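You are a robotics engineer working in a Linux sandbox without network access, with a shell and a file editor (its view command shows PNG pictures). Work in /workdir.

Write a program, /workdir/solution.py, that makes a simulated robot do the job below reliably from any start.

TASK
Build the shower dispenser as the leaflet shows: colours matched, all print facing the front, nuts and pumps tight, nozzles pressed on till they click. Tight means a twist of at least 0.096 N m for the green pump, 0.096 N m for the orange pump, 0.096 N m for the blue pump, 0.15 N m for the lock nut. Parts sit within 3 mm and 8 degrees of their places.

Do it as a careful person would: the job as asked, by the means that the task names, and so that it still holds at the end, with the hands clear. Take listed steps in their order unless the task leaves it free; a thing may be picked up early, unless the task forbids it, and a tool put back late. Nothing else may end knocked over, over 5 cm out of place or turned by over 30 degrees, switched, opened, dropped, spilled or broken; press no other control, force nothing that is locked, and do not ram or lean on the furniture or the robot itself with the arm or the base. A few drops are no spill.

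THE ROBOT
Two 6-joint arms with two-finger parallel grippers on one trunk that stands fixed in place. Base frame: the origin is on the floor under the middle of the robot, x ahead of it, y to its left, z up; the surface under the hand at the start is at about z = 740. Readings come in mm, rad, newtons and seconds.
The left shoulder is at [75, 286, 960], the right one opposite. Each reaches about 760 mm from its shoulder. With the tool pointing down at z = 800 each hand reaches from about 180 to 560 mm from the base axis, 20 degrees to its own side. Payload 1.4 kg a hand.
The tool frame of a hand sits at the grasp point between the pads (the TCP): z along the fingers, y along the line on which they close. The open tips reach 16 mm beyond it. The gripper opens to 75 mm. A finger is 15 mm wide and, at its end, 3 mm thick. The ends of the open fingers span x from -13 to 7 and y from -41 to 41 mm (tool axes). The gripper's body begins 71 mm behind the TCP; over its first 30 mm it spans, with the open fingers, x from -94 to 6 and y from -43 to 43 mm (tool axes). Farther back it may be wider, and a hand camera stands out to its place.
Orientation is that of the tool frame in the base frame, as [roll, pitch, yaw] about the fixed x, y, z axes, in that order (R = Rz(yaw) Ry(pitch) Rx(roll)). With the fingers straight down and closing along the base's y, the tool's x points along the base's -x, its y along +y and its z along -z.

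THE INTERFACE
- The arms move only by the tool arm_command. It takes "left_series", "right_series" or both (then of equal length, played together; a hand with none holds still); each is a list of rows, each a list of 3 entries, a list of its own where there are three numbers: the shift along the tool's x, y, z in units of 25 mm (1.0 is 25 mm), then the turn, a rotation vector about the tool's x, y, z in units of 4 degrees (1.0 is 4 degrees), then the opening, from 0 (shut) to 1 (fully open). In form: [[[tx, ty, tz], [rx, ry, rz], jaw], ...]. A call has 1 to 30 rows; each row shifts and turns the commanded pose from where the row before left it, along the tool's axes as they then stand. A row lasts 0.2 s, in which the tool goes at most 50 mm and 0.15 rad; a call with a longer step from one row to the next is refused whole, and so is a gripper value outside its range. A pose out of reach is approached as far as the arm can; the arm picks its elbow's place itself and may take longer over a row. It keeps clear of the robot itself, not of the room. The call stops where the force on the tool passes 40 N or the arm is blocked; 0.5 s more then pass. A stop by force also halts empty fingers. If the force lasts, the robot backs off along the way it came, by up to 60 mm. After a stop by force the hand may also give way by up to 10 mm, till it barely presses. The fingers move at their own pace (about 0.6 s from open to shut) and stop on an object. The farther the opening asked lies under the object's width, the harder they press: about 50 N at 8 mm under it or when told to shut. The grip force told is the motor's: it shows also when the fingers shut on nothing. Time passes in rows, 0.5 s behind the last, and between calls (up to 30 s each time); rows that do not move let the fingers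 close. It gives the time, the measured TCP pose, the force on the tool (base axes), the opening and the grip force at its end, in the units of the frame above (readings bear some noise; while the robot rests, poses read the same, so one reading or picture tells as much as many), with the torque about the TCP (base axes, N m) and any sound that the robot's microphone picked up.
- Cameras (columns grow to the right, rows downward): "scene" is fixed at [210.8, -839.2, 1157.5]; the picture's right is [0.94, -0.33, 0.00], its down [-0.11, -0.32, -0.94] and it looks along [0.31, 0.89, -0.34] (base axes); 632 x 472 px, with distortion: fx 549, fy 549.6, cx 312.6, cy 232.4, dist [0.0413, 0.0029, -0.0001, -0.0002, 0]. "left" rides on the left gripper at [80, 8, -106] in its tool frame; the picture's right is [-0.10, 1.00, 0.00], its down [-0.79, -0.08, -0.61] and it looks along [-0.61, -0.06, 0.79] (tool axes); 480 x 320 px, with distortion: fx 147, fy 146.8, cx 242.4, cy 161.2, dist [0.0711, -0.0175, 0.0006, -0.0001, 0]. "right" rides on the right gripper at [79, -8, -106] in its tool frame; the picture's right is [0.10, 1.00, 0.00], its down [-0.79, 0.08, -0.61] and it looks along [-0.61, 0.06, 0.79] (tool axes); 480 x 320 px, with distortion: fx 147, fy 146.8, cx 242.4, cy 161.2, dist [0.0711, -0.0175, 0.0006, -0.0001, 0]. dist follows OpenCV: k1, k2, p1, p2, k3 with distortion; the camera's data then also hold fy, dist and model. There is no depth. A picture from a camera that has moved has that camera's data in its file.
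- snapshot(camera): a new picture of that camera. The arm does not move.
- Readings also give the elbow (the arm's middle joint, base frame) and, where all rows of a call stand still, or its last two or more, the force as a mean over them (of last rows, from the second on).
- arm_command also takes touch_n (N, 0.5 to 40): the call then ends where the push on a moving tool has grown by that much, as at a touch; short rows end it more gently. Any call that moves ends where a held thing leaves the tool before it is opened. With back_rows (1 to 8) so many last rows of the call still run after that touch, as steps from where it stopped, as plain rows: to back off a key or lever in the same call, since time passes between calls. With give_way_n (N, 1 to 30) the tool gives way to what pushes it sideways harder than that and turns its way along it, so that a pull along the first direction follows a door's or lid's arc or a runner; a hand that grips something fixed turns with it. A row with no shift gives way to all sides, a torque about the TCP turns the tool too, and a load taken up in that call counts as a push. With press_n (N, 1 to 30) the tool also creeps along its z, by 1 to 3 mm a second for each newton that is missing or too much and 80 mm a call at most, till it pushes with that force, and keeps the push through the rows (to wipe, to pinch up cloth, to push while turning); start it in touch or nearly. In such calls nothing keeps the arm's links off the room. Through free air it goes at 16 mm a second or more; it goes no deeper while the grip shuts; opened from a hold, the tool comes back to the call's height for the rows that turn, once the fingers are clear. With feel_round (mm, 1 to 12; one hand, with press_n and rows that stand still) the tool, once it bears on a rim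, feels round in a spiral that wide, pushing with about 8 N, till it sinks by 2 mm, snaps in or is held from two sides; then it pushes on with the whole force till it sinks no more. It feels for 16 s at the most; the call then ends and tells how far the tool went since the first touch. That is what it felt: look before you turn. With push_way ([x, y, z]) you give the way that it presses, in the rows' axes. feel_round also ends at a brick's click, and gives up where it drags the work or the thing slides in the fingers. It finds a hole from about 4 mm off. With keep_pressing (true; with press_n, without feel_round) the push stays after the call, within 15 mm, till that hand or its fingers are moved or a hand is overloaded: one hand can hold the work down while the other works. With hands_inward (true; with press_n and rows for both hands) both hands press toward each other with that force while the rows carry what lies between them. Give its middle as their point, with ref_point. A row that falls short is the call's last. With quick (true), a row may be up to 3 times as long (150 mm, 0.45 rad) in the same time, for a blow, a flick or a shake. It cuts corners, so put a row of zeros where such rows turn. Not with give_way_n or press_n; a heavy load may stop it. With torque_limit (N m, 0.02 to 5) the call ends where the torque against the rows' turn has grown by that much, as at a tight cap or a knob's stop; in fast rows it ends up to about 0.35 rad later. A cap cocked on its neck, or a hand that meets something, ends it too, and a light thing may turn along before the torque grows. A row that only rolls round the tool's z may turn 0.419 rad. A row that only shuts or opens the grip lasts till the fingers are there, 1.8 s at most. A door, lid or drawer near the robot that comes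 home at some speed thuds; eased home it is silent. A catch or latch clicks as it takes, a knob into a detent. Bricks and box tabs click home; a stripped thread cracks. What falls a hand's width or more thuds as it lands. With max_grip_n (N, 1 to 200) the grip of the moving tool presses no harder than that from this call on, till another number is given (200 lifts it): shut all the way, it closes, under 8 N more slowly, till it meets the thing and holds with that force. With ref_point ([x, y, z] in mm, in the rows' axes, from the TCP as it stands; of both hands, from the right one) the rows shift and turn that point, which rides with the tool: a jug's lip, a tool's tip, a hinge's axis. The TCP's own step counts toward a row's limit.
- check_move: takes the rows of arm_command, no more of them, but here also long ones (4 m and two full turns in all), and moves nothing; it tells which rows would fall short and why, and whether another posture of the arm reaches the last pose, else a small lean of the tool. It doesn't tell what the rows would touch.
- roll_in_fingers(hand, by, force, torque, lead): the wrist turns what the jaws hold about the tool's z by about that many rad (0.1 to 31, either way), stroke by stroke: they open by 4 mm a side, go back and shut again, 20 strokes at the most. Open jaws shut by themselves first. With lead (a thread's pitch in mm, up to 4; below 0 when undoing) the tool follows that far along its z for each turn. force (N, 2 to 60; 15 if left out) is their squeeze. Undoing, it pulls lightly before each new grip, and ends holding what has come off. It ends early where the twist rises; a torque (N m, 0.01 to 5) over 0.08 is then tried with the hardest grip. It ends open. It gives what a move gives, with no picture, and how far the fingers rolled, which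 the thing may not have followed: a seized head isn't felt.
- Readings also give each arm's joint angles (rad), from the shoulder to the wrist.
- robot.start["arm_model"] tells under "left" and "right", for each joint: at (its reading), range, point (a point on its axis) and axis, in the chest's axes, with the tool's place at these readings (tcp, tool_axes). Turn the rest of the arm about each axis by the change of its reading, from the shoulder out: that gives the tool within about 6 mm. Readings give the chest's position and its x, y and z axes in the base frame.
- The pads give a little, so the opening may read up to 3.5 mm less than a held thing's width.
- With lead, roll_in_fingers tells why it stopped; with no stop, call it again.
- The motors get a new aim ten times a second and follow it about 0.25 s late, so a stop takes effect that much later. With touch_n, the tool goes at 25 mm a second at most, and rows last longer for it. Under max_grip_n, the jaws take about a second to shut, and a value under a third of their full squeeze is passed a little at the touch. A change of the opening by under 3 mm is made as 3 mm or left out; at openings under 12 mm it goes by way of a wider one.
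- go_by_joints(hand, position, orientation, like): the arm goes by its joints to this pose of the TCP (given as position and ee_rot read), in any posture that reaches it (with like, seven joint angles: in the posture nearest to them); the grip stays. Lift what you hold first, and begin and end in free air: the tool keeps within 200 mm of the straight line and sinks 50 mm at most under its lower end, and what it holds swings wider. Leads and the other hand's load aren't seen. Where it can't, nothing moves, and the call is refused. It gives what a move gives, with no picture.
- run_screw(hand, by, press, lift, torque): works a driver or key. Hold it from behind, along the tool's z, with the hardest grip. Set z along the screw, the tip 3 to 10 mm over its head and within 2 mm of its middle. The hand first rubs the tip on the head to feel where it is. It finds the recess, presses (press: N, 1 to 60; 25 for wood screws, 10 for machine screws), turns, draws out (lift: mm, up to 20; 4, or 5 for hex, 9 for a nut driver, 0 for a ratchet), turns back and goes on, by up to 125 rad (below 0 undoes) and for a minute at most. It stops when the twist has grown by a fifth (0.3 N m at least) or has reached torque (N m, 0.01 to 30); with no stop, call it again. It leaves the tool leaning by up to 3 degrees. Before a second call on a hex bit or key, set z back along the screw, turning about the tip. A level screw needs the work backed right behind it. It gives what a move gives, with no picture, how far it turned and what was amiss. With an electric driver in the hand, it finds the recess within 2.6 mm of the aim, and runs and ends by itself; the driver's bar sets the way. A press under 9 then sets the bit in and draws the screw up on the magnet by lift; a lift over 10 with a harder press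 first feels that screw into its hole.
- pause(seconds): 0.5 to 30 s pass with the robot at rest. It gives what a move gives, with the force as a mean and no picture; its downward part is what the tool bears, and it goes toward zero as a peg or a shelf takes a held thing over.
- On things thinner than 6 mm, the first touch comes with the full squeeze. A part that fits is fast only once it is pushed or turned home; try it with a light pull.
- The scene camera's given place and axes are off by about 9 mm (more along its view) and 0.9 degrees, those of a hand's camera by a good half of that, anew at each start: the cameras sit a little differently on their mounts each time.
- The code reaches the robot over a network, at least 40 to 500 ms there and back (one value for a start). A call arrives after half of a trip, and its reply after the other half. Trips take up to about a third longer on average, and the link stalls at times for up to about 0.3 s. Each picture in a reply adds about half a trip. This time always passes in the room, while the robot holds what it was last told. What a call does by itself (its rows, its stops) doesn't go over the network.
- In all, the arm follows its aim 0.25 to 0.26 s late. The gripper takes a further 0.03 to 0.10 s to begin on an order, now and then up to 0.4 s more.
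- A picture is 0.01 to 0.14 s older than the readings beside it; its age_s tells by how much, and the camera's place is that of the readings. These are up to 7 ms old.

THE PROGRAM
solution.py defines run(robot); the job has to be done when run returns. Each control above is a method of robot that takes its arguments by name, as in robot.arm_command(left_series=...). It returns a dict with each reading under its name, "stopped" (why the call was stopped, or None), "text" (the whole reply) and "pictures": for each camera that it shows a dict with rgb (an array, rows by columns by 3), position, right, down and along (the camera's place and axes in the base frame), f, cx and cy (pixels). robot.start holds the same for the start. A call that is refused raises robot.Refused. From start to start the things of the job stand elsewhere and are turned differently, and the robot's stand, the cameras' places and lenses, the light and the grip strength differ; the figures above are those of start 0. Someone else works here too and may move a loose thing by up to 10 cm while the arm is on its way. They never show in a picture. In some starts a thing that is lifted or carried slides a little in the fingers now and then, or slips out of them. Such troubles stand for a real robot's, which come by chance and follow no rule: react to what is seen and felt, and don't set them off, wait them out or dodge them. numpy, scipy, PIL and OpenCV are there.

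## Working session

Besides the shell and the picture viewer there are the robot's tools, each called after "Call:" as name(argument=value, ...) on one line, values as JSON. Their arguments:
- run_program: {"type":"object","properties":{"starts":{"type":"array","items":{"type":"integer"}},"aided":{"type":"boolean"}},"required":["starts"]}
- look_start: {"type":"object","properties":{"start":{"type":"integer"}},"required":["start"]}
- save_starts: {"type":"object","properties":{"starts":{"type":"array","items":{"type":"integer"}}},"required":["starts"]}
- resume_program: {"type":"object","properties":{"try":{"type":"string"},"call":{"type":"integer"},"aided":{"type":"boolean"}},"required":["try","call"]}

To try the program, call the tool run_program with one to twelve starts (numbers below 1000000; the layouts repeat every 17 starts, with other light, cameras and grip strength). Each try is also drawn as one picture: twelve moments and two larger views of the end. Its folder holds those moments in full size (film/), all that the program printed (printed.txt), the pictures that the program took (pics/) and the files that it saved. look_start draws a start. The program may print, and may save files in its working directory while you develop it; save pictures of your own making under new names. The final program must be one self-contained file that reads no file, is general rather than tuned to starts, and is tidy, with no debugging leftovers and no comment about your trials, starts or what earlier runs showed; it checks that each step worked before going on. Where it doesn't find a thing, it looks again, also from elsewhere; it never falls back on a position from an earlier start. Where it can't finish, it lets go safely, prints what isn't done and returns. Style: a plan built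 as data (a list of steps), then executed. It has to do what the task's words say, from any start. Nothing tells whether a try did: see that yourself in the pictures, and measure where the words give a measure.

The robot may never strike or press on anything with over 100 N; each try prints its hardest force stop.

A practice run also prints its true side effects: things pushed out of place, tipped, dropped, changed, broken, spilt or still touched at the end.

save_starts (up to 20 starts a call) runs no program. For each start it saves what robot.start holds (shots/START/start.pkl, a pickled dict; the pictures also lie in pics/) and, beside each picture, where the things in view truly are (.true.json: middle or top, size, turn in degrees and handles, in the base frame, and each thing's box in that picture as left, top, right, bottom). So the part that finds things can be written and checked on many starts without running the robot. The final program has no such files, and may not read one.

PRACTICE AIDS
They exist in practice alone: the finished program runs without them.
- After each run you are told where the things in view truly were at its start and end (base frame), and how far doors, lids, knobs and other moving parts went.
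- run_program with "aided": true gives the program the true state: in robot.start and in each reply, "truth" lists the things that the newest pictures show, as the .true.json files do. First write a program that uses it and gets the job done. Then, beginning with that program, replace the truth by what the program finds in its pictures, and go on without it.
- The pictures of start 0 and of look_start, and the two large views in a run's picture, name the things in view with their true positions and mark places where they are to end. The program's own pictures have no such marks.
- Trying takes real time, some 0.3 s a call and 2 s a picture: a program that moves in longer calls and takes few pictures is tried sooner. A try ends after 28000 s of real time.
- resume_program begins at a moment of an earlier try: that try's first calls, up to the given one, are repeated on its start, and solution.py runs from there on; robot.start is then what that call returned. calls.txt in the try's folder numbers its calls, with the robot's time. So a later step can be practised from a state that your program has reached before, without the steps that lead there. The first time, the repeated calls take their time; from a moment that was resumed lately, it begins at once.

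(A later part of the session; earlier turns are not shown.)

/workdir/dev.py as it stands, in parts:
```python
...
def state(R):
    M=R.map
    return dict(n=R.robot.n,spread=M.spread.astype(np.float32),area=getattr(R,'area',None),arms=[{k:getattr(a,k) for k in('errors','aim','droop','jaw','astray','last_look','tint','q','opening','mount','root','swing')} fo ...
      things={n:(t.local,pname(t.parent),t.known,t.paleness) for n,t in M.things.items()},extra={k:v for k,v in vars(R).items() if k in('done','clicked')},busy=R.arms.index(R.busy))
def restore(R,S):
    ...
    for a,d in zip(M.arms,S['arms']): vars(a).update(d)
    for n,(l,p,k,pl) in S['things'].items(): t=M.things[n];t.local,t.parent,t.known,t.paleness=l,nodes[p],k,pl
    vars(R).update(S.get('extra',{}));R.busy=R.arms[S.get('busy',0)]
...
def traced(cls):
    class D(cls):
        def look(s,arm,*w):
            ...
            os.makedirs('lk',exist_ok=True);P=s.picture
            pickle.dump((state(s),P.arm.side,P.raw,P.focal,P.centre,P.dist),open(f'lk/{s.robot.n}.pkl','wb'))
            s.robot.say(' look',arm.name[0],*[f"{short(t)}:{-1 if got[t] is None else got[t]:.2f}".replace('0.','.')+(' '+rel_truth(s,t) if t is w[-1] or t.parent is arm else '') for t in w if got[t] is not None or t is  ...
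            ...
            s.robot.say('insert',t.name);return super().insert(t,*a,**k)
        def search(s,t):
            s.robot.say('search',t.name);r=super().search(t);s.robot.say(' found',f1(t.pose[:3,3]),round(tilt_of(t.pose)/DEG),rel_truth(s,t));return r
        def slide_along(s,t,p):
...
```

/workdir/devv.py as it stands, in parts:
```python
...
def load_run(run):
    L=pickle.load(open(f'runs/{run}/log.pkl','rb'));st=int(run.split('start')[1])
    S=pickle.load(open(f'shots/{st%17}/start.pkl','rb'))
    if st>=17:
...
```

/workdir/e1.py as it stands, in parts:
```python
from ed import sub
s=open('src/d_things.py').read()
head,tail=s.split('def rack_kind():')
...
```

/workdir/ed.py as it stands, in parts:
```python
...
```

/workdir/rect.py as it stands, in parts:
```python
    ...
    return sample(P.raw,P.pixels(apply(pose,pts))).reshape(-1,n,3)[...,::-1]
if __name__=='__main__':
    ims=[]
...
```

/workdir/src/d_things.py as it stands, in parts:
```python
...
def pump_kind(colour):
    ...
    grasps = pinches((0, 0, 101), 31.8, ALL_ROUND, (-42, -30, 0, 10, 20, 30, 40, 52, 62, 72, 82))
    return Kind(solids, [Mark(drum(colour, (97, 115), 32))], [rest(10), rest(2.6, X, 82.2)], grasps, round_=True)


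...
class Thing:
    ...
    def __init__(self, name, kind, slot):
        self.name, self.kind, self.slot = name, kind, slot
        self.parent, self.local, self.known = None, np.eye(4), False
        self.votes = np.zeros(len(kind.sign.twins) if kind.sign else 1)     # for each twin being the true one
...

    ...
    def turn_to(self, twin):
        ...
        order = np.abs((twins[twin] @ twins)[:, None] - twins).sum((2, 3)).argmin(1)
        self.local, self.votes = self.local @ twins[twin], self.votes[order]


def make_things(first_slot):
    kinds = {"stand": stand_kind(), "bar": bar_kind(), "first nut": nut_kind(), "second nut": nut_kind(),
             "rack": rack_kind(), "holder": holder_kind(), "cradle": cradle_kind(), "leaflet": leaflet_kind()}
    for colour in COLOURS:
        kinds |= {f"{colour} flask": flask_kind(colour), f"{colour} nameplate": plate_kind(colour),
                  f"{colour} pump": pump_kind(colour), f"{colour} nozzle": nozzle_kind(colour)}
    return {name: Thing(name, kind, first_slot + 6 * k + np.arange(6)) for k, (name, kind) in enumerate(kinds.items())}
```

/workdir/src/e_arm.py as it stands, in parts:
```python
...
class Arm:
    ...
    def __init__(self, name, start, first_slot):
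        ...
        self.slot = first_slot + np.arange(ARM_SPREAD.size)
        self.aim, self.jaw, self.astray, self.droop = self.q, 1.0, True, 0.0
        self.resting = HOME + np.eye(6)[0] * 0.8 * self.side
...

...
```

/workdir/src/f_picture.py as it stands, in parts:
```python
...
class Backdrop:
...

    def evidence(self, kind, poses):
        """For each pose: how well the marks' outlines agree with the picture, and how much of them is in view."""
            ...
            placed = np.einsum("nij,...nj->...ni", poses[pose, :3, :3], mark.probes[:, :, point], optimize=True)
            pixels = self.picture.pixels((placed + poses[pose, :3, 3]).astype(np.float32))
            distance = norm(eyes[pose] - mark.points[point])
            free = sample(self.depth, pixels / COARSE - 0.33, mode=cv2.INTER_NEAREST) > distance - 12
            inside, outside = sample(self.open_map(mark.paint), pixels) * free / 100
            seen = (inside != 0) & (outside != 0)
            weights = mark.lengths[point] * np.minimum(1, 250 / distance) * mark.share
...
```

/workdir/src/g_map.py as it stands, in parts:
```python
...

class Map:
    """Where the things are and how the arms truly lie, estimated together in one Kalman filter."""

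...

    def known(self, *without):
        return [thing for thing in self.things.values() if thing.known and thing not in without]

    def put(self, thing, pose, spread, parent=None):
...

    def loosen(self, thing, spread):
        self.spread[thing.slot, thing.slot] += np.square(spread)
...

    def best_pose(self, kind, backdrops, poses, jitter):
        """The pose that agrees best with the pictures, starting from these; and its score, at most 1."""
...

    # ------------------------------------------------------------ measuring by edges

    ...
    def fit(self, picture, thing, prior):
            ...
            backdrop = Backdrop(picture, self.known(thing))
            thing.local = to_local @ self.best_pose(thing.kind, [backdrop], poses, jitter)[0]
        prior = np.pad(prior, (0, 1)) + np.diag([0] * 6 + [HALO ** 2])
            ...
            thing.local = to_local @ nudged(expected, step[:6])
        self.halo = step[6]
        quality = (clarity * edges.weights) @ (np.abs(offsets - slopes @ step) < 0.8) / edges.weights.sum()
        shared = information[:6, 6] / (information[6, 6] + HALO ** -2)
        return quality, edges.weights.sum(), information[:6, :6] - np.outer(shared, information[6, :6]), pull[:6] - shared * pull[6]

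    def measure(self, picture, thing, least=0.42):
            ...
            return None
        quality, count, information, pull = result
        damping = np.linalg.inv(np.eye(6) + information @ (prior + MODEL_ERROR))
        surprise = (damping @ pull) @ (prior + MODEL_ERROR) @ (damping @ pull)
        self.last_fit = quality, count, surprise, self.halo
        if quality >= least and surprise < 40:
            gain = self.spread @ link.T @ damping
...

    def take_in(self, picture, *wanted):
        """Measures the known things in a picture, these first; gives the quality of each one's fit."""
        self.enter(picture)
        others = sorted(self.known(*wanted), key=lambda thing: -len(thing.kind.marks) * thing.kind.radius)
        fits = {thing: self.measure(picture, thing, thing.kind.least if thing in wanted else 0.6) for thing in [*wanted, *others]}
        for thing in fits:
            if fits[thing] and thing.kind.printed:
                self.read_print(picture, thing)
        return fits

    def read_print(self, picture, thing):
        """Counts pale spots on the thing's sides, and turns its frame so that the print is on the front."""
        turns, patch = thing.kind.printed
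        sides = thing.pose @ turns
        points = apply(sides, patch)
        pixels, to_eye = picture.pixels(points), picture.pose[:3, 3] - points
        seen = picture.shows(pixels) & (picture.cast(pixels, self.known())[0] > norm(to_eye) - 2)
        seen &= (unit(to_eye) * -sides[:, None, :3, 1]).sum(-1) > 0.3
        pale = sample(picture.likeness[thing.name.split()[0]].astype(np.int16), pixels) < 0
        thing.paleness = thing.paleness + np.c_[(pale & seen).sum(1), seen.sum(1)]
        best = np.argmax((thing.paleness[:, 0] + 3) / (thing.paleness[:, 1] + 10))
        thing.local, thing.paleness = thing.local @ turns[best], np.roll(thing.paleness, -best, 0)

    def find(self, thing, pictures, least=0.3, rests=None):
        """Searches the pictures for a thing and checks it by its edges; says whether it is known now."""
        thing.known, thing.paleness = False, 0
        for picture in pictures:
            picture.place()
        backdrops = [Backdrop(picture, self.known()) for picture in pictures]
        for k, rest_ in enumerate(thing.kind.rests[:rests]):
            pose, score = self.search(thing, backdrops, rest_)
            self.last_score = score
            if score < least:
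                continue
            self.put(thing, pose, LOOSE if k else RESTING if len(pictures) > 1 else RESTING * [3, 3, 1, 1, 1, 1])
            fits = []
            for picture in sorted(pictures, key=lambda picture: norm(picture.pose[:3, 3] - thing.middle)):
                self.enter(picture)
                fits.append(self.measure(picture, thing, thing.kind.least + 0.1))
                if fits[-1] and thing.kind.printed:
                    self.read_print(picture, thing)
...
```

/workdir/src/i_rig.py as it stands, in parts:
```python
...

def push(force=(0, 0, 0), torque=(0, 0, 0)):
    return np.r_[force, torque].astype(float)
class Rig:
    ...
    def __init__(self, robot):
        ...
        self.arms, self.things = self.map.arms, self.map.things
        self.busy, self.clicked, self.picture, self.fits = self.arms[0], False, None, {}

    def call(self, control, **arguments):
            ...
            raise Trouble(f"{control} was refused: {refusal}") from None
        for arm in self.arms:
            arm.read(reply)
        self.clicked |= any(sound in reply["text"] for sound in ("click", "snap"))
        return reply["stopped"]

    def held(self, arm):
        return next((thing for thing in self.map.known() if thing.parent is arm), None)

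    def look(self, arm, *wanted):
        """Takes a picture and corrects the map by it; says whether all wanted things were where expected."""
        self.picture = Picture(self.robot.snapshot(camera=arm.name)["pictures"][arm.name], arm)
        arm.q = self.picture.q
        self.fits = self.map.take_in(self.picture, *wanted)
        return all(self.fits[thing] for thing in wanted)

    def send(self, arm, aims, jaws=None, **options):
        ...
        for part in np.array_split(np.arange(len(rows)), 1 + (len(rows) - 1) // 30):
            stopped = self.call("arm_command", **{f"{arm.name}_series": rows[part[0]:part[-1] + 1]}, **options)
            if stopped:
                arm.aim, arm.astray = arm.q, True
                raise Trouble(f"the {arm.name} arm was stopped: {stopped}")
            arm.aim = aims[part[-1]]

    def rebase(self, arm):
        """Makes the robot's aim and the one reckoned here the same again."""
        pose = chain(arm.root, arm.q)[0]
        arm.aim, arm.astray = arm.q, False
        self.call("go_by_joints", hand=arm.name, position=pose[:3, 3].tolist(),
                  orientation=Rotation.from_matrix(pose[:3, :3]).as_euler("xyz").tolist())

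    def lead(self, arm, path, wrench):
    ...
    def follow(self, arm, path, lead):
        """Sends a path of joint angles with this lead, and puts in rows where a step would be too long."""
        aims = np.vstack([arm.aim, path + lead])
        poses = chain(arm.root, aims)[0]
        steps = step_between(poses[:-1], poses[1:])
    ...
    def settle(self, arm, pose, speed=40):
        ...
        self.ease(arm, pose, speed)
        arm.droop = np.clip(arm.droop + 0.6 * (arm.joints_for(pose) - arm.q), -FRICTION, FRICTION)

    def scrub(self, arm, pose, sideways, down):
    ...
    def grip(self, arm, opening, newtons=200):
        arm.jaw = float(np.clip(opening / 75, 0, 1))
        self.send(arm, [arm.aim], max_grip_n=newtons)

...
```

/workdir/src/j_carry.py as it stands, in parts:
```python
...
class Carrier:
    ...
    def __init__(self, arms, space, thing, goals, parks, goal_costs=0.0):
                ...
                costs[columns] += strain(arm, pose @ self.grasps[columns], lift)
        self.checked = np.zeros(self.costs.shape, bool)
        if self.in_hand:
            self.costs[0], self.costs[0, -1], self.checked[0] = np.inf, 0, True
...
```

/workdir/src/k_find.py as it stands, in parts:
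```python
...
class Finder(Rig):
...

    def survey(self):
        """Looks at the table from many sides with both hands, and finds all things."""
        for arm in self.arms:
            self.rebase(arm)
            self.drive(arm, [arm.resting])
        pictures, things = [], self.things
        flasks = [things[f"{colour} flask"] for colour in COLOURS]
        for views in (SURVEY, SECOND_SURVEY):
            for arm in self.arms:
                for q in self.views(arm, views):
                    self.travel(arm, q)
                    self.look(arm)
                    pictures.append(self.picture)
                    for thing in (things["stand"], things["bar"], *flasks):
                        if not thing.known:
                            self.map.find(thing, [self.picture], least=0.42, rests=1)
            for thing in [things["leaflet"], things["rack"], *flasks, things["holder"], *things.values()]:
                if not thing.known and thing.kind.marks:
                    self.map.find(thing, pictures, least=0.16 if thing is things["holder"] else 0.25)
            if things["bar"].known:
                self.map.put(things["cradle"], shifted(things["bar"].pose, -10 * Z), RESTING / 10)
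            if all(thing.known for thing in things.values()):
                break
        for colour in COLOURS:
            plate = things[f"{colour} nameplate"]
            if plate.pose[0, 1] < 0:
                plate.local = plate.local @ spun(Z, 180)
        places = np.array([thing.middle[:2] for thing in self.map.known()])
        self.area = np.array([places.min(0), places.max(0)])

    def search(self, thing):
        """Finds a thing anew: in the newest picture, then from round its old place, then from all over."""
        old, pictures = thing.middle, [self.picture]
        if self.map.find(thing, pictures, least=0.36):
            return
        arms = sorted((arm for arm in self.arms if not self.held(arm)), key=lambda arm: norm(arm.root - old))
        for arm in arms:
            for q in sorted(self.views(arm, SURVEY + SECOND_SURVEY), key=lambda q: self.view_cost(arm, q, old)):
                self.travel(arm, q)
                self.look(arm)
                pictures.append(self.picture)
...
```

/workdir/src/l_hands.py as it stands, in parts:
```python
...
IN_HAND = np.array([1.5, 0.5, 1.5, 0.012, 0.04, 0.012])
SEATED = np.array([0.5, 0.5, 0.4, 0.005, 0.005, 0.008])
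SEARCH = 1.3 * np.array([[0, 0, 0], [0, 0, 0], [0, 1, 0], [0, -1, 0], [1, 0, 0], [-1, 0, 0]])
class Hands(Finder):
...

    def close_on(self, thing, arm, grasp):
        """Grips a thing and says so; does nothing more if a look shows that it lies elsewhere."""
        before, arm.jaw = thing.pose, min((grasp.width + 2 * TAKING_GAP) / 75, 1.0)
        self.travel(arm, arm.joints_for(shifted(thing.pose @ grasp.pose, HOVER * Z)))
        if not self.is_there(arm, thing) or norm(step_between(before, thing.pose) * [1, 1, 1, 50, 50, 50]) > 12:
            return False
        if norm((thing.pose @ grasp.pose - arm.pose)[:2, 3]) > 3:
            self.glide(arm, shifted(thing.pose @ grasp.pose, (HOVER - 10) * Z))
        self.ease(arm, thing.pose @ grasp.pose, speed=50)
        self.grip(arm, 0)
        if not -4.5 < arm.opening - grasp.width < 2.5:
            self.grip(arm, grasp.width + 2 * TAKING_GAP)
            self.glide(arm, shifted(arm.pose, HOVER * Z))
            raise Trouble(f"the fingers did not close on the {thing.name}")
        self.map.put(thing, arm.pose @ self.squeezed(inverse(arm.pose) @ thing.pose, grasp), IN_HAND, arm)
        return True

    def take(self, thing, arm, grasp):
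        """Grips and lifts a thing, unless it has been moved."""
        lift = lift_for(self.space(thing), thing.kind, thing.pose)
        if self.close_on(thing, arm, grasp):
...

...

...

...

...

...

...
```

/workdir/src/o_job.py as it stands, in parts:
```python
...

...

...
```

```bash
cd /workdir; cat > e2.py <<'E'
from ed import sub
import re
G='src/g_map.py'
sub('src/d_things.py','''    return Kind(solids, [Mark(drum(colour, (97, 115), 32))], [rest(10)''','''    marks = [Mark(drum(colour, (97, 115), 32)), Mark(drum("grey", (5, 96), 6.5), 0.5)]
    return Kind(solids, marks, [rest(10)''')
sub(G,'''thing.known and thing not in without]
''','''thing.known and thing.base.known and thing not in without]
''')
sub(G,'''    def loosen(self, thing, spread):''','''    def lose(self, thing):
        """Keeps a thing's last pose only as a hint for the search."""
        thing.local, thing.parent, thing.known = thing.pose, None, False
        thing.votes = np.zeros_like(thing.votes)

    def remember(self):
        nodes = [self, *self.arms, *self.things.values()]
        return [(node, {name: copy.copy(value) if isinstance(value, np.ndarray) else value for name, value in vars(node).items()})
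                for node in nodes]

    @staticmethod
    def recall(memory):
        for node, values in memory:
            vars(node).update(values)

    def in_sight(self, eye, points):
        """Which of the points no known thing hides from the eye."""
        rays, depth = unit(points - eye), np.inf
        for thing in self.known():
            depth = np.minimum(depth, thing.kind.cast(apply(inverse(thing.pose), eye), rays @ thing.pose[:3, :3])[0])
        return depth > norm(points - eye) - 2

    def loosen(self, thing, spread):''')
s=open(G).read()
a=s.index('    def best_pose(');b=s.index('    # ------------------------------------------------------------ measuring by edges')
s=s[:a]+'''    def scores(self, thing, backdrops, poses):
        """How well the paints in the pictures agree with the thing at each pose, at most 1."""
        parts = [part for part in self.things.values()
                 if part is thing or (part.base is thing and not thing.known and part.kind.radius > 60)]
        agreement, seen = np.sum([backdrop.evidence(part.kind, poses @ inverse(thing.pose) @ part.pose)
                                  for part in parts for backdrop in backdrops], 0)
        scores = agreement / (seen + 0.2 * np.sqrt(len(backdrops)))
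        return scores - (thing.kind.faces_us & (poses[:, 0, 1] < 0.5))

    def best_pose(self, thing, backdrops, poses, jitter, scales=(0.5, 0.3, 0.17, 0.1)):
        """The pose that agrees best with the pictures, starting from these; and its score."""
        middle = frame(thing.kind.middle)
        for scale in (*scales, 0):
            scores = self.scores(thing, backdrops, poses)
            order = np.argsort(-scores)[:12]
            best = poses[order[0]], scores[order[0]]
            steps = scale * self.random.standard_normal((25, len(order), 6)) @ jitter
            steps[0] = 0
            poses = (nudged(poses[order] @ middle, steps) @ inverse(middle)).reshape(-1, 4, 4)
        return best

    def search_resting(self, thing, backdrops, rest_, radius):
        """Looks for the thing in one of its ways of resting, within this radius of its last place."""
        mark, spots = thing.kind.marks[0], [np.zeros((0, 3))]
        centre = apply(rest_, mark.centre)
        for backdrop in backdrops:
            rays = backdrop.picture.rays(np.argwhere(backdrop.open_map(mark.paint)[::2, ::2] > 50)[:, ::-1] * 2.0)
            eye, rays = backdrop.picture.pose[:3, 3], rays[rays[:, 2] < -0.1]
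            points = eye + rays * (centre[2] - eye[2]) / rays[:, 2:]
            on_table = (np.abs(points[:, :2] - [550, 0]) < [400, 680]).all(1)
            spots.append(points[on_table & (norm((points - thing.middle)[:, :2]) < radius + thing.kind.radius)])
        cells, votes = np.unique((np.vstack(spots) / 8).round() * 8 * [1, 1, 0], axis=0, return_counts=True)
        if not len(cells):
            return None, 0
        count = int(np.clip(12 * len(cells), 400, 2500))
        chosen = cells[self.random.choice(len(cells), count, p=np.sqrt(votes) / np.sqrt(votes).sum())]
        poses = frame(chosen, about(Z, self.random.uniform(0, 2 * np.pi, count))) @ frame(-centre * [1, 1, 0]) @ rest_
        jitter = np.diag([8 + thing.kind.radius / 5, 8 + thing.kind.radius / 5, 0, 0, 0, 0.6])
        pose, _ = self.best_pose(thing, backdrops, poses, jitter)
        turned = nudged(pose @ frame(mark.centre), np.outer(np.arange(0, 360, 3) * DEG, np.eye(6)[5]))
        return self.best_pose(thing, backdrops, turned @ frame(-mark.centre), jitter / 4)

    def search_anyhow(self, thing, backdrops, radius):
        """Looks for the thing in any pose, where several pictures show its paint with nothing to explain it."""
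        mark, span = thing.kind.marks[0], np.arange(-radius, radius, 5)
        points = np.float32(grid(thing.middle[0] + span, thing.middle[1] + span, TABLE + np.arange(3, 190, 5)))
        votes = sum(backdrop.paint_at(mark.paint, points, norm(points - backdrop.picture.pose[:3, 3]) + 6)
                    for backdrop in backdrops)
        points = points[votes > max(1.3, 0.7 * votes.max())]
        if not len(points):
            return None, 0
        spots = points[self.random.choice(len(points), 100)]
        spots[::2] = [points[norm(points - spot) < norm(np.ptp(mark.points, axis=0))].mean(0) for spot in spots[::2]]
        turns = Rotation.random(3000, random_state=self.random).as_matrix()
        poses = frame(spots.repeat(30, 0), turns) @ frame(-mark.centre)
        jitter = np.diag([8, 8, 8, 0.6, 0.6, 0.6])
        pose, _ = self.best_pose(thing, backdrops, poses, jitter, (0.7, 0.5, 0.4, 0.3, 0.2))
        turned = frame(apply(pose, mark.centre), turns) @ frame(-mark.centre)
        return self.best_pose(thing, backdrops, np.concatenate([[pose], turned]), jitter, (0.4, 0.3, 0.2, 0.12, 0.07))

'''+s[b:]
a=s.index('    def take_in(')
s=s[:a]+'''    def take_in(self, picture, *wanted):
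        """Measures the known things in a picture, these first; gives the quality of each one's fit."""
        self.enter(picture)
        others = sorted(self.known(*wanted), key=lambda thing: -len(thing.kind.marks) * thing.kind.radius)
        fits = {thing: self.measure(picture, thing, thing.kind.least if thing in wanted else 0.6) for thing in [*wanted, *others]}
        for thing in fits:
            if fits[thing] and (thing.parent is None or not thing.sure):
                self.read_sign(picture, thing)
        return fits

    def read_sign(self, picture, thing):
        """Lets a picture vote on which way round a thing is, and turns the thing's frame to the best twin."""
        sign, eye = thing.kind.sign, picture.pose[:3, 3]
        if sign is None or norm(eye - thing.middle) > sign.reach:
            return
        for twin, pose in enumerate(thing.pose @ sign.twins):
            colours = []
            for probes, share in ((sign.inner, 0.4), (sign.outer, 0.25)):
                points = apply(pose, probes)
                pixels = picture.pixels(points)
                seen = picture.shows(pixels) & (unit(eye - points) @ pose[:3, :3] @ sign.normal > 0.35)
                seen[seen] = picture.cast(pixels[seen], self.known())[0] > norm(eye - points[seen]) - 2
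                if seen.mean() >= share:
                    colours.append(sample(picture.raw, pixels[seen]).mean(0) * picture.gain / SHADES[1])
            if len(colours) == 2:
                weight = min(1, 0.5 * sign.reach / norm(eye - thing.middle)) ** 2
                thing.votes[twin] = np.clip(thing.votes[twin] + weight * sign.test(*colours), -2, 2)
        thing.turn_to(thing.votes.argmax())

    # ------------------------------------------------------------ finding

    def guesses(self, thing, backdrops, radius, usual, likely):
        """Poses that the paints suggest, each with its score, its spread and how far-fetched it is."""
        found = [(pose, self.scores(thing, backdrops, pose[None])[0] + 0.15, LOOSE / 5, 0) for pose in likely]
        for k, rest_ in enumerate(thing.kind.rests[:1 if usual else None]):
            guess = self.search_resting(thing, backdrops, rest_, radius)
            found.append((*guess, RESTING if len(backdrops) > 1 else RESTING * [3, 3, 1, 1, 1, 1], 0.03 * (k > 0)))
            if not usual and len(backdrops) > 1:
                found.append((*guess, LOOSE, 0.1))
        if not usual and len(backdrops) > 1 and radius < 300:
            found.append((*self.search_anyhow(thing, backdrops, radius), LOOSE, 0.1))
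        return found

    def bears_out(self, thing, pictures):
        """Measures a thing in all pictures; gives the fits' mean quality, or zero if too many fail."""
        fits = []
        for picture in sorted(pictures, key=lambda picture: norm(picture.pose[:3, 3] - thing.middle)):
            self.enter(picture)
            fits.append(self.measure(picture, thing, thing.kind.least + 0.1))
        fits = np.array([fit for fit in fits if fit is not None] or [not len(thing.kind.edges)])
        return fits.mean() * (np.mean(fits > 0) >= 0.4)

    def find(self, thing, pictures, least=0.3, radius=np.inf, usual=False, likely=()):
        """Searches the pictures for a thing and checks it by its edges; says whether it is known now.

        With usual, only its usual way of resting is tried; likely poses are tried as well."""
        self.lose(thing)
        for picture in pictures:
            picture.place()
        backdrops, hint = [Backdrop(picture, self.known()) for picture in pictures], thing.pose
        guesses, trials = self.guesses(thing, backdrops, radius, usual, likely), [(0, self.remember())]
        least = max(least, max(guess[1] for guess in guesses) - 0.2)
        for pose, score, spread, doubt in guesses:
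            if score >= least:
                self.put(thing, pose, spread)
                if quality := self.bears_out(thing, pictures):
                    trials.append((quality + score - doubt, self.remember()))
                self.recall(trials[0][1])
                trials[0] = 0, self.remember()
        self.recall(max(trials, key=lambda trial: trial[0])[1])
        if thing.known:
            thing.turn_like(hint)
            for picture in pictures:
                picture.place()
                self.read_sign(picture, thing)
        return thing.known
'''
s=s.replace('''        self.halo = step[6]
''','').replace('''        self.last_fit = quality, count, surprise, self.halo
''','').replace('quality, count, information, pull = result','quality, information, pull = result').replace('return quality, edges.weights.sum(), information[:6, :6]','return quality, information[:6, :6]').replace('self.best_pose(thing.kind, [backdrop], poses, jitter)','self.best_pose(thing, [backdrop], poses, jitter)')
s=s.replace('''        return [(node, {name: copy.copy(value) if isinstance(value, np.ndarray) else value for name, value in vars(node).items()})
                for node in nodes]

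    @staticmethod
    def recall(memory):
        for node, values in memory:
            vars(node).update(values)
''','''        return [(node, copied(vars(node))) for node in nodes]

    @staticmethod
    def recall(memory):
        for node, values in memory:
            vars(node).update(copied(values))
''').replace('''                trials[0] = 0, self.remember()
''','').replace('''class Map:''','''def copied(values):
    return {name: value.copy() if isinstance(value, np.ndarray) else value for name, value in values.items()}


class Map:''')
open(G,'w').write(s)
sub('src/d_things.py','''        self.local, self.votes = self.local @ twins[twin], self.votes[order]
''','''        self.local, self.votes = self.local @ twins[twin], self.votes[order]

    def turn_like(self, pose):
        """Takes the twin that lies most like this pose; a round thing on its side gets its own y upward."""
        if self.kind.sign:
            self.turn_to(norm(step_between(pose, self.pose @ self.kind.sign.twins)[:, 3:]).argmin())
        if self.kind.round and abs(self.pose[2, 2]) < 0.95:
            self.local = self.local @ frame(rotation=about(Z, np.arctan2(-self.pose[2, 0], self.pose[2, 1])))
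''')
sub('src/f_picture.py','''            pixels = self.picture.pixels((placed + poses[pose, :3, 3]).astype(np.float32))
            distance = norm(eyes[pose] - mark.points[point])
            free = sample(self.depth, pixels / COARSE - 0.33, mode=cv2.INTER_NEAREST) > distance - 12
            inside, outside = sample(self.open_map(mark.paint), pixels) * free / 100
''','''            distance = norm(eyes[pose] - mark.points[point])
            inside, outside = self.paint_at(mark.paint, (placed + poses[pose, :3, 3]).astype(np.float32), distance)
''')
sub('src/f_picture.py','''    def evidence(self, kind, poses):''','''    def paint_at(self, paint, points, distance):
        """From -1 to 1, how much these points look like a paint; zero where that is hidden or explained."""
        pixels = self.picture.pixels(points)
        free = sample(self.depth, pixels / COARSE - 0.33, mode=cv2.INTER_NEAREST) > distance - 12
        return sample(self.open_map(paint), pixels) * free / 100

    def evidence(self, kind, poses):''')

# ---- rig
I='src/i_rig.py'
sub(I,'''        self.busy, self.clicked, self.picture, self.fits = self.arms[0], False, None, {}
''','''        self.busy, self.astray, self.clicked, self.picture, self.fits = self.arms[0], True, False, None, {}
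''')
sub(I,'''        for arm in self.arms:
            arm.read(reply)
        self.clicked |= any(sound in reply["text"] for sound in ("click", "snap"))
        return reply["stopped"]
''','''        self.clicked |= any(sound in reply["text"] for sound in ("click", "snap"))
        stopped, before = reply["stopped"], [arm.opening for arm in self.arms]
        self.astray |= bool(stopped)
        for arm in self.arms:
            arm.read(reply)
        for arm, opening in zip(self.arms, before):
            load = self.held(arm)
            if load and arm.opening < EMPTY and (opening >= EMPTY or (arm is self.busy and "left the tool" in str(stopped))):
                self.map.lose(load)
                raise Trouble(f"the {load.name} slipped out of the fingers")
        if stopped:
            raise Trouble(f"the arm was stopped: {stopped}")
''')
sub(I,'''def push(force''','''EMPTY = 5.5     # shut fingers that read less hold a thin thing or none


def push(force''')
sub(I,'''            stopped = self.call("arm_command", **{f"{arm.name}_series": rows[part[0]:part[-1] + 1]}, **options)
            if stopped:
                arm.aim, arm.astray = arm.q, True
                raise Trouble(f"the {arm.name} arm was stopped: {stopped}")
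            arm.aim = aims[part[-1]]

    def rebase(self, arm):
        """Makes the robot's aim and the one reckoned here the same again."""
        pose = chain(arm.root, arm.q)[0]
        arm.aim, arm.astray = arm.q, False
        self.call("go_by_joints", hand=arm.name, position=pose[:3, 3].tolist(),
                  orientation=Rotation.from_matrix(pose[:3, :3]).as_euler("xyz").tolist())
''','''            self.astray = True
            self.call("arm_command", **{f"{arm.name}_series": rows[part[0]:part[-1] + 1]}, **options)
            arm.aim, self.astray = aims[part[-1]], False

    def rebase(self):
        """Makes the robot's aims and the ones reckoned here the same again, after a stop."""
        for arm in self.arms * self.astray:
            pose, arm.aim = chain(arm.root, arm.q)[0], arm.q
            self.call("go_by_joints", hand=arm.name, position=pose[:3, 3].tolist(),
                      orientation=Rotation.from_matrix(pose[:3, :3]).as_euler("xyz").tolist())
        self.astray = False
''')
sub(I,'''        self.astray |= bool(stopped)
''','')
sub(I,'''        aims = np.vstack([arm.aim, path + lead])
''','''        self.rebase()
        aims = np.vstack([arm.aim, path + lead])
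''')
sub(I,'''        arm.jaw = float(np.clip(opening / 75, 0, 1))
''','''        self.rebase()
        arm.jaw = float(np.clip(opening / 75, 0, 1))
''')
sub(I,'''        arm.droop = np.clip(arm.droop + 0.6 * (arm.joints_for(pose) - arm.q), -FRICTION, FRICTION)
''','''        if abs(arm.pose[2, 3] - pose[2, 3]) < 6:
            arm.droop = np.clip(arm.droop + 0.6 * (arm.joints_for(pose) - arm.q), -2 * FRICTION, 2 * FRICTION)
''')
sub('src/e_arm.py','self.aim, self.jaw, self.astray, self.droop = self.q, 1.0, True, 0.0','self.aim, self.jaw, self.droop = self.q, 1.0, 0.0')

# ---- finder
K='src/k_find.py'
s=open(K).read()
a=s.index('    def survey(self):')
s=s[:a]+'''    def survey(self):
        """Looks at the table from many sides with both hands, and finds all things."""
        for arm in self.arms:
            self.drive(arm, [arm.resting])
        pictures, things = [], self.things
        flasks = [things[f"{colour} flask"] for colour in COLOURS]
        for views in (SURVEY, SECOND_SURVEY):
            for arm in self.arms:
                for q in self.views(arm, views):
                    with contextlib.suppress(Trouble):
                        self.travel(arm, q)
                    self.look(arm)
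                    pictures.append(self.picture)
                    for thing in (things["stand"], things["bar"], *flasks):
                        if not thing.known:
                            self.map.find(thing, [self.picture], least=0.42, usual=True)
            for usual, thing in itertools.product((True, False), [things["leaflet"], things["rack"], *flasks, things["holder"], *things.values()]):
                if not thing.known and thing.kind.marks:
                    self.map.find(thing, pictures, least=0.16 if thing is things["holder"] else 0.25, usual=usual)
            if things["bar"].known:
                self.map.put(things["cradle"], shifted(things["bar"].pose, -10 * Z), RESTING / 10)
            if all(thing.known for thing in things.values()):
                break
        places = np.array([thing.middle[:2] for thing in self.map.known()]).reshape(-1, 2)
        self.area = np.array([places.min(0, initial=300), places.max(0, initial=0)])

    @functools.cached_property
    def postures(self):
        """For each arm, many postures to look from."""
        found = {}
        for arm in self.arms:
            x, y, z, heading, pitch, roll = self.map.random.uniform(*LOOKOUTS, (12000, 6)).T
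            outward = np.arctan2(y * arm.side - arm.root[1], x - arm.root[0]) / DEG
            q = arm.joints_for(aimed(np.c_[x, y * arm.side, z], outward + heading, pitch, roll))
            found[arm] = q[leeway(q) > 0.15]
        return found

    def lookouts(self, arm, target, normal, earlier):
        """Cost, arm, posture and eye of the best free views of a point: near, against its normal, and new."""
        q = self.postures[arm]
        tools, cameras = arm.tool_at(q), arm.camera_at(q)
        x, y, z = apply(inverse(cameras), target).T
        to_eye = cameras[:, :3, 3] - target
        facing = np.ones(len(q)) if normal is None else unit(to_eye) @ normal
        costs = norm(to_eye) / 100 + 2 * (1 - facing) + 0.3 * norm(q - arm.q) + (arm is not self.busy)
        for picture in earlier:
            costs += 3 * np.exp((unit(to_eye) @ unit(picture.pose[:3, 3] - target) - 1) / 0.15)
        good = (np.abs(x) < 0.9 * z) & (np.abs(y + 0.45 * z) < 0.3 * z) & (facing > 0.45) & (norm(to_eye) > 120)
        if not all(thing.known for thing in self.things.values() if thing.kind.grasps):
            good &= np.minimum(tools[:, 2, 3], cameras[:, 2, 3]) > TABLE + 165
        best = np.flatnonzero(good)[np.argsort(costs[good])][:250]
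        best = best[self.space().arm_room(arm, q[best], self.skin(arm)) >= 16][:60]
        return [(costs[k], arm, q[k], cameras[k, :3, 3]) for k in best]

    def go_to_view(self, points, normal=None, earlier=()):
        """Takes an empty hand to where its camera shows these points; says whether there is such a place."""
        choices = [choice for arm in self.arms if not self.held(arm) for choice in self.lookouts(arm, points.mean(0), normal, earlier)]
        choices = (choice for choice in sorted(choices, key=lambda choice: choice[0]) if self.map.in_sight(choice[3], points).mean() > 0.7)
        for _, arm, q, _ in itertools.islice(choices, 3):
            with contextlib.suppress(Trouble):
                self.travel(arm, q)
                return True
        return False

    def inspect(self, thing):
        """Looks at those sides of a thing that may bear its sign, until it is sure which one does."""
        sign = thing.kind.sign
        for pose in (thing.pose @ sign.twins)[thing.votes[0] - thing.votes <= 0.6]:
            if not thing.sure and self.go_to_view(apply(pose, sign.inner[::3]), pose[:3, :3] @ sign.normal):
                self.is_there(self.busy, thing)

    def search(self, thing, pictures=(), likely=()):
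        """Finds a thing anew: round its last place first, then farther and farther from it."""
        pictures, last = list(pictures), thing.middle
        if pictures and self.map.find(thing, pictures, least=0.42, radius=120):
            return
        self.map.lose(thing)
        space = self.space()
        for x, y, radius in SEARCH_SPOTS:
            spot = last + [x, y, 0]
            spot[2] = max(space.maps[2][space.cells(spot)], TABLE) + 10
            if self.go_to_view(spot[None], earlier=pictures):
                self.look(self.busy)
                pictures.append(self.picture)
                if len(pictures) > 2 and self.map.find(thing, pictures, least=0.28, radius=radius, likely=likely):
                    return
        for arm in self.arms:
            if not self.held(arm):
                for q in self.views(arm, SURVEY):
                    self.travel(arm, q)
                    self.look(arm)
                    pictures.append(self.picture)
                if self.map.find(thing, pictures[-len(SURVEY):], least=0.25):
                    return
        raise Trouble(f"the {thing.name} was not found")

    def is_there(self, arm, thing):
        """Looks whether a loose thing still is about where it was, and finds it anew if not."""
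        self.map.loosen(thing, MOVED)
        if self.look(arm, thing):
            return True
        self.map.loosen(thing, LOOSE * [1, 1, 0.2, 0.3, 0.3, 1])
        if self.map.take_in(self.picture, thing)[thing]:
            return True
        self.search(thing, [self.picture])
        return False
'''
s=s.replace('''MOVED = ''','''LOOKOUTS = (240, -140, 820, -25, -15, -100), (600, 520, 1000, 25, 50, 100)      # the same, least and most
SEARCH_SPOTS = [(0, 0, 140)] * 5 + [(-90, 0, 240), (0, 120, 240), (90, 0, 240), (0, -120, 240)]     # x, y and radius
MOVED = ''')
open(K,'w').write(s)
sub('src/d_things.py','self.parent, self.local, self.known = None, np.eye(4), False','self.parent, self.local, self.known = None, frame((400, 0, TABLE)) @ spun(Z, -90), False')
E
PYTHONPATH=. python3 e2.py; cat t2.py
```

```text
from devv import *
for run in sys.argv[1:]:
    M0,M,Ps,T=load_survey(run);t0=time.time()
    for P in Ps:
        M.take_in(P)
        for n in['stand','bar']+[c+' flask' for c in COLOURS]:
            if not M.things[n].known: M.find(M.things[n],[P],.42,1)
    for n in['leaflet','rack','holder']+list(M.things):
        t=M.things[n]
        if not t.known and t.kind.marks:
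            ok=M.find(t,Ps,.25);print(n[:3],n[-4:],f'{M.last_score:.2f}',end='; ')
    print(time.time()-t0);errors(M,T)
    for c in COLOURS:
        t=M.things[c+' flask'];print(c,round(wrap(yaw_of(t.pose)-yaw_of(T[t.name]))/DEG),np.array(t.paleness).tolist(),end=' ')
    print();pickle.dump((M,Ps),open(f'runs/{run}/map.pkl','wb'))
```

```bash
cd /workdir; cat > e3.py <<'E'
from ed import sub
sub('src/i_rig.py','''        for arm in self.arms * self.astray:
''','''        for arm in self.arms if self.astray else ():
''')
L='src/l_hands.py'
s=open(L).read()
a=s.index('    def close_on(');b=s.index('    def rise_over(')
s=s[:a]+'''    def close_on(self, thing, arm, grasp):
        """Grips a thing and says so; does nothing more if a look shows that it lies elsewhere."""
        before, arm.jaw = thing.pose, min((grasp.width + 2 * TAKING_GAP) / 75, 1.0)
        thing.tried.append(thing.pose @ grasp.pose)
        self.travel(arm, arm.joints_for(shifted(thing.pose @ grasp.pose, HOVER * Z)))
        if not self.is_there(arm, thing) or norm(step_between(before, thing.pose) * [1, 1, 1, 50, 50, 50]) > 12:
            return False
        tool = thing.pose @ grasp.pose
        if norm((tool - arm.pose)[:2, 3]) > 3:
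            self.glide(arm, shifted(tool, (HOVER - 10) * Z))
        on_table = apply(tool, self.skin(arm))[:, 2].min() < TABLE + 2.5
        self.settle(arm, shifted(tool, 4 * on_table * Z), speed=50)
        if on_table or norm((tool - arm.pose)[:3, 3]) > 2.5:
            self.ease(arm, shifted(tool, -2.5 * on_table * Z))
        if norm((tool - arm.pose)[:3, 3]) > 6:
            raise Trouble(f"the fingers did not get round the {thing.name}")
        self.grip(arm, 0)
        if not -4.5 < arm.opening - grasp.width < 2.5:
            raise Trouble(f"the fingers did not close on the {thing.name}")
        self.map.put(thing, arm.pose @ self.squeezed(inverse(arm.pose) @ thing.pose, grasp), IN_HAND, arm)
        return True

    def take(self, thing, arm, grasp):
        """Grips and lifts a thing, unless it has been moved."""
        lift = lift_for(self.space(thing), thing.kind, thing.pose)
        if self.close_on(thing, arm, grasp):
            self.glide(arm, shifted(arm.pose, lift * Z))
            self.check_hold(arm, thing)

    @staticmethod
    def squeezed(local, grasp):
        """A thing's pose in the hand once the pads have centred it and squared it up."""
        step = step_between(inverse(grasp.pose), local) * [1, 0, 1, 0, 1, 0]
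        return nudged(inverse(grasp.pose), step)

    def check_hold(self, arm, thing, look=True):
        """Measures how the thing lies in the fingers, where it may have slid or swung."""
        if look:
            self.map.loosen(thing, SLIDE)
            self.look(arm, thing)
        for slide in (0, 8, 25):
            if self.fits[thing]:
                return
            memory, swing = self.map.remember(), thing.pose
            self.map.loosen(thing, slide * SLIDE)
            self.fits[thing] = self.map.take_in(self.picture, thing)[thing]
            if not self.fits[thing]:
                self.map.recall(memory)
        if not self.fits[thing] and arm.opening < EMPTY:
            self.map.lose(thing)
            raise Trouble(f"the {thing.name} is not seen in the fingers")

    def let_go(self, arm, thing, pose, spread, parent=None):
        """Opens the fingers a little and draws them up off the thing, which should then have this pose."""
        self.relax(arm)
        self.map.put(thing, pose, spread, parent)
        self.grip(arm, arm.opening + 1 + 2 * LEAVING_GAP)
        self.glide(arm, shifted(arm.pose, HOVER * Z), speed=80)

    def carry_over(self, thing, pose, rise):
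        """Carries the held thing to this height over a pose."""
        self.travel(thing.parent, thing.parent.joints_for(self.tool_for(thing, pose, rise)))

    def correct(self, thing, pose, rise):
        """The same tool pose after a new look; it may be only a small step from where the tool is."""
        tool = self.tool_for(thing, pose, rise)
        step = step_between(thing.parent.pose, tool)
        if norm(step[3:]) > 0.3:
            raise Trouble(f"the {thing.name} has swung in the fingers")
        return tool

    def set_down(self, thing, pose):
        """Sets the held thing on the table."""
        arm = thing.parent
        self.carry_over(thing, pose, 25)
        self.check_hold(arm, thing)
        self.ease(arm, self.correct(thing, pose, -2.5), speed=35)
        self.let_go(arm, thing, pose, RESTING * [0.4, 0.4, 1, 1, 1, 0.4])
        self.is_there(arm, thing)

    def next_carry(self, thing, goals, costs):
        """The first carry on the thing's way to one of these poses, with as few ways of parking as will do."""
        space, parks = self.space(thing), thing.kind.parks
        for rests in [[], parks[:1], parks] if tilt_of(thing.pose) < 0.5 else [[], parks]:
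            if carry := Carrier(self.arms, space, thing, goals, parking(space, thing.kind, self.area, rests), costs).first_carry():
                return carry
        raise NoGrasp(f"no grasp takes the {thing.name} to its place")

    def fetch(self, thing, goals, costs=0.0, oriented=False):
        """Gets the thing into a hand that can take it to one of the goals; gives that goal's number.

        goals is a function that gives their poses as they are known by then. With oriented, the thing is
        turned over until it is known which way round it is."""
        doubts = 2 * oriented
        for _ in range(16):
            if not thing.known:
                self.search(thing)
            if doubts and not thing.sure and thing.parent is None:
                self.inspect(thing)
            carry = self.next_carry(thing, goals(), costs)
            if thing.parent not in self.arms:
                self.take(thing, carry.arm, carry.grasp)
            elif carry.goal is None:
                self.set_down(thing, carry.pose)
            elif thing.sure or not doubts:
                return carry.goal
            else:
                doubts -= 1
                self.put_aside(thing)
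        raise Trouble(f"the {thing.name} did not come into a fit grasp")

    def put_aside(self, thing, allowed=None):
        """Moves a thing to a free spot of the table; allowed is a function that says which spots may be used."""
        for rests in (thing.kind.parks[:1], thing.kind.parks):
            spots = parking(self.space(thing), thing.kind, self.area, rests, allowed)
            with contextlib.suppress(NoGrasp):
                choice = self.fetch(thing, lambda: spots, norm(spots[:, :3, 3] - thing.middle) / 400)
                return self.set_down(thing, spots[choice])
        raise Trouble(f"there is no spot for the {thing.name}")

    def get_clear(self):
        """Opens an empty hand, and draws the hand up till it and its load are clear of all things."""
        arm = self.busy
        if not self.held(arm) and arm.jaw == 0:
            self.grip(arm, arm.opening + 1 + 2 * LEAVING_GAP)
        poses = shifted(arm.pose, np.outer(np.arange(0, 160, 10), Z))
        poses = poses[:np.argmin(np.r_[leeway(arm.joints_for(poses)) > 0, False])]
        clear = self.space().room(poses, self.skin(arm)) >= 10
        if not all(thing.known for thing in self.things.values() if thing.kind.grasps):
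            clear &= poses[:, 2, 3] > TABLE + 150
        if len(poses) and not clear[0]:
            self.glide(arm, poses[np.argmax(clear) if clear.any() else -1], speed=60)

'''+s[b:]
s=s.replace('memory, swing = self.map.remember(), thing.pose','memory = self.map.remember()').replace('for slide in (0, 8, 25):','for slide in (8, 25):')
s=s.replace('SEATED = ','SLIDE = np.array([0.45, 0.03, 0.45, 0.003, 0.012, 0.003])\nSEATED = ')
s=s.replace('''            self.map.loosen(thing, IN_HAND * [0.3, 0.05, 0.3, 0.2, 0.3, 0.2])
            self.look_at_work(arm, thing)
            if not self.fits[thing]:
                self.check_hold(arm, thing)
            tool = self.tool_for(thing, host.pose @ seat, rise)
''','''            self.map.loosen(thing, SLIDE)
            self.look_at_work(arm, thing)
            self.check_hold(arm, thing, look=False)
            tool = self.correct(thing, host.pose @ seat, rise)
''').replace('''        self.travel(arm, arm.joints_for(self.tool_for(thing, host.pose @ seat, rise)))
        self.map.loosen(thing, IN_HAND * [0.3, 0.05, 0.3, 0.2, 0.3, 0.2])
        self.check_work(arm, thing)
        if not self.fits[thing]:
            self.check_hold(arm, thing)
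''','''        self.carry_over(thing, host.pose @ seat, rise)
        self.map.loosen(thing, SLIDE)
        self.check_work(arm, thing)
        self.check_hold(arm, thing, look=False)
''').replace('''            self.search(self.things["stand"])
''','''            self.search(self.things["stand"], [self.picture])
''')
open(L,'w').write(s)
sub('src/j_carry.py','''        self.checked = np.zeros(self.costs.shape, bool)
''','''        for tool in thing.tried:
            self.costs[0] += 3 * np.exp(-(norm(step_between(tool, thing.pose @ self.grasps) * [1, 1, 1, 30, 30, 30]) / 15) ** 2)
        self.checked = np.zeros(self.costs.shape, bool)
''')
sub('src/o_job.py','''    def recover(self):
        """Gets the hands into a known state."""
        for arm in self.arms:
            if arm.astray:
                self.rebase(arm)

''','')
s=open('src/o_job.py').read().replace('self.recover()','self.get_clear()').replace('lambda: host.pose @ entries)','lambda: host.pose @ entries, oriented=True)');open('src/o_job.py','w').write(s)
sub('dev.py',"'jaw','astray',","'jaw',")
sub('dev.py',"t.known,t.paleness) for","t.known,t.votes) for")
sub('dev.py',"t.local,t.parent,t.known,t.paleness=l,nodes[p],k,pl","t.local,t.parent,t.known,t.votes=l,nodes[p],k,(pl if np.shape(pl)==t.votes.shape else t.votes)")
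sub('dev.py',"k in('done','clicked')","k in('done','clicked','astray')")
sub('dev.py',"""        def search(s,t):
            s.robot.say('search',t.name);r=super().search(t);s.robot.say(' found',f1(t.pose[:3,3]),round(tilt_of(t.pose)/DEG),rel_truth(s,t));return r""","""        def search(s,t,*a,**k):
            s.robot.say('search',t.name,f1(t.middle));save(s,'search');r=super().search(t,*a,**k);s.robot.say(' found',f1(t.middle),'tilt',round(tilt_of(t.pose)/DEG),'yaw',round(wrap(yaw_of(t.pose)-yaw_of(s.things['stand'].pose))/DEG),f1(t.votes),rel_truth(s,t));return r
        def inspect(s,t):
            s.robot.say('inspect',t.name,f1(t.votes));super().inspect(t);s.robot.say(' inspected',f1(t.votes))""")
sub('dev.py',"pickle.dump((state(s),P.arm.side,P.raw,P.focal,P.centre,P.dist),","pickle.dump(s.robot.truth,open(f'lk/{s.robot.n}.tru','wb'));pickle.dump((state(s),P.arm.side,P.raw,P.focal,P.centre,P.dist),")
E
PYTHONPATH=. python3 e3.py; cat > t2.py <<'E'
# replays the survey of logged runs with the present code
from dev import *
class Done(Exception): pass
def replay(run):
    st=int(run.split('start')[1]);ns=sorted(int(os.path.basename(f)[:-4]) for f in glob.glob(f'runs/{run}/lk/*.pkl'))
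    end=min(int(os.path.basename(f)[:-4]) for f in glob.glob(f'runs/{run}/st/*.pkl'));ns=[n for n in ns if n<=end]
    class Rp(Builder):
        def travel(s,*a): pass
        def drive(s,*a): pass
        def look(s,arm,*w):
            if not ns: raise Done
            S,side,raw,f,c,d=pickle.load(open(f'runs/{run}/lk/{ns.pop(0)}.pkl','rb'));A=S['arms'][side<0];a=s.arms[side<0]
            for k in('q','opening','mount','tint','root','swing'): setattr(a,k,A[k])
            C=chain(a.root,a.q)[0]@a.mount
            s.picture=Picture(dict(rgb=raw,f=f[0],fy=f[1],cx=c[0],cy=c[1],dist=d,position=C[:3,3],right=C[:3,0],down=C[:3,1],along=C[:3,2]),a);s.fits=s.map.take_in(s.picture)
    R=Rp(type('Rb',(),dict(start=pickle.load(open(f'shots/{st%17}/start.pkl','rb')))));t0=time.time()
    try: R.survey()
    except Done: print('WANTS MORE')
    T=all_truth(st);print(run,f'{time.time()-t0:.0f}s',end='');errors(R.map,T)
    for n,t in R.things.items():
        if t.kind.sign and t.known: print(short(t),'' if t.kind.round else round(wrap(yaw_of(t.pose)-yaw_of(T[n]))/DEG),f't{tilt_of(t.pose)/DEG:.0f}'*int(tilt_of(t.pose)>.05),f1(t.votes),end=' ')
    print('leaflet',round(yaw_of(R.things['leaflet'].pose)/DEG));return R
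if __name__=='__main__':
    for run in sys.argv[1:]: replay(run)
E
(python3 t2.py 022_start0 022_start1 022_start8 > v/a.txt 2>&1 &  python3 t2.py 022_start13 022_start15 022_start16 > v/b.txt 2>&1; wait); cat v/a.txt v/b.txt
```

```text
022_start0 27s gauge [-0.63  0.43] 0.22 ssta:1.1/0 gfla:2.0/-0 gnam:0.4/0 ofla:0.6/-4 onam:1.7/0 bfla:1.0/-0 bnam:0.9/-0 bbar:0.4/0 gpum:0.6/0 gnoz:0.5/-0 opum:0.9/0 onoz:0.7/1 bpum:0.6/0 bnoz:0.7/-0 fnut:0.7/0 snut:0.7/0 MISSING []
fnut   [0,0] snut   [0,0] gfla 89  [0,-2,0,0] gnam 0  [0,0,0,0] ofla -4  [0,0,-2,-0.7] onam 0  [0,0,0,0] bfla 179  [0,-2,-0.5,0] bnam 0  [0,0,0,0] leaflet -96
022_start1 27s gauge [-0.08  0.06] -0.23 ssta:0.9/0 gfla:0.7/0 gnam:1.2/-0 ofla:1.1/1 onam:1.0/1 bfla:1.0/1 bnam:1.5/-0 bbar:0.7/0 gpum:1.6/0 gnoz:0.5/1 opum:0.7/0 onoz:0.6/1 bpum:1.0/0 bnoz:0.3/-0 fnut:1.7/0 snut:1.8/0 MISSING []
fnut   [0,0] snut   [0,0] gfla 0  [0,0,-0.8,-2] gnam 0  [0,0,0,0] ofla 1  [2,0,-0.8,0] onam 1  [0,0,0,0] bfla -89  [0,-1.1,-2,-0.6] bnam 0  [0,0,0,0] leaflet -93
022_start8 28s gauge [-0.74 -0.46] 0.09 ssta:0.2/0 gfla:1.3/1 gnam:1.0/-0 ofla:1.1/-0 onam:1.1/1 bfla:1.5/1 bnam:0.9/0 bbar:0.8/0 gpum:0.9/0 gnoz:0.9/1 opum:0.4/0 onoz:0.5/1 bpum:1.2/0 bnoz:0.3/-0 fnut:3.2/0 snut:0.9/0 MISSING []
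fnut   [0,0] snut   [0,0] gfla -89  [0,0,-1.2,-0.7] gnam 0  [0,0,0,0] ofla 0  [0,-2,0,0] onam 1  [0,0,0,0] bfla -89  [0,0,-2,-1.1] bnam 0  [0,0,0,0] leaflet -87
022_start13 27s gauge [-1.64 -0.  ] 0.13 ssta:0.6/-0 gfla:0.4/-0 gnam:0.8/0 ofla:1.5/0 onam:8.4/1 bfla:3.2/-28 bnam:1.0/0 bbar:1.6/0 gpum:2.7/0 gnoz:1.0/-0 opum:1.4/0 onoz:1.4/-3 bpum:1.9/0 bnoz:1.2/-0 fnut:0.5/0 snut:0.5/0 MISSING []
fnut   [0,0] snut   [0,0] gfla 0  [2,-1.1,0,-2] gnam 0  [0,0,0,0] ofla 0  [1,0,-0.6,-1.6] onam 1  [0,0,0,0] bfla -28  [1.3,0,0,-0.7] bnam 0  [0,0,0,0] leaflet -95
022_start15 45s gauge [-1.34 -4.02] -0.12 ssta:1.0/1 gfla:62.7/-2 gnam:1.1/0 ofla:1.9/3 onam:2.7/-10 bfla:0.3/-0 bnam:2.2/0 bbar:0.4/0 gpum:0.8/0 gnoz:0.5/-1 opum:0.8/0 onoz:0.2/-2 bpum:0.5/0 bnoz:0.3/1 fnut:2.1/0 snut:1.4/0 MISSING []
fnut   [0,0] snut   [0,0] gfla -2 t71 [1,-2,-1.6,0] gnam 1  [0,0,0,0] ofla 3  [0,-2,-0.8,-2] onam -10  [0,0,0,0] bfla 0  [2,0,-1.7,-0.9] bnam 0  [0,0,0,0] leaflet -91
022_start16 26s gauge [-1.09 -0.65] 0.32 ssta:1.0/0 gfla:1.4/-0 gnam:1.1/0 ofla:0.8/1 onam:1.7/1 bfla:1.2/0 bnam:2.1/0 bbar:1.1/0 gpum:1.9/0 gnoz:0.7/-0 opum:1.2/0 onoz:0.3/-1 bpum:1.5/0 bnoz:1.1/1 fnut:1.6/0 snut:0.6/0 MISSING []
fnut   [0,0] snut   [0,0] gfla 90  [0,-2,0,0] gnam 0  [0,0,0,0] ofla 1  [0.7,-2,-2,0] onam 1  [0,0,0,0] bfla 0  [2,0,0,-0.9] bnam 0  [0,0,0,0] leaflet -89
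```

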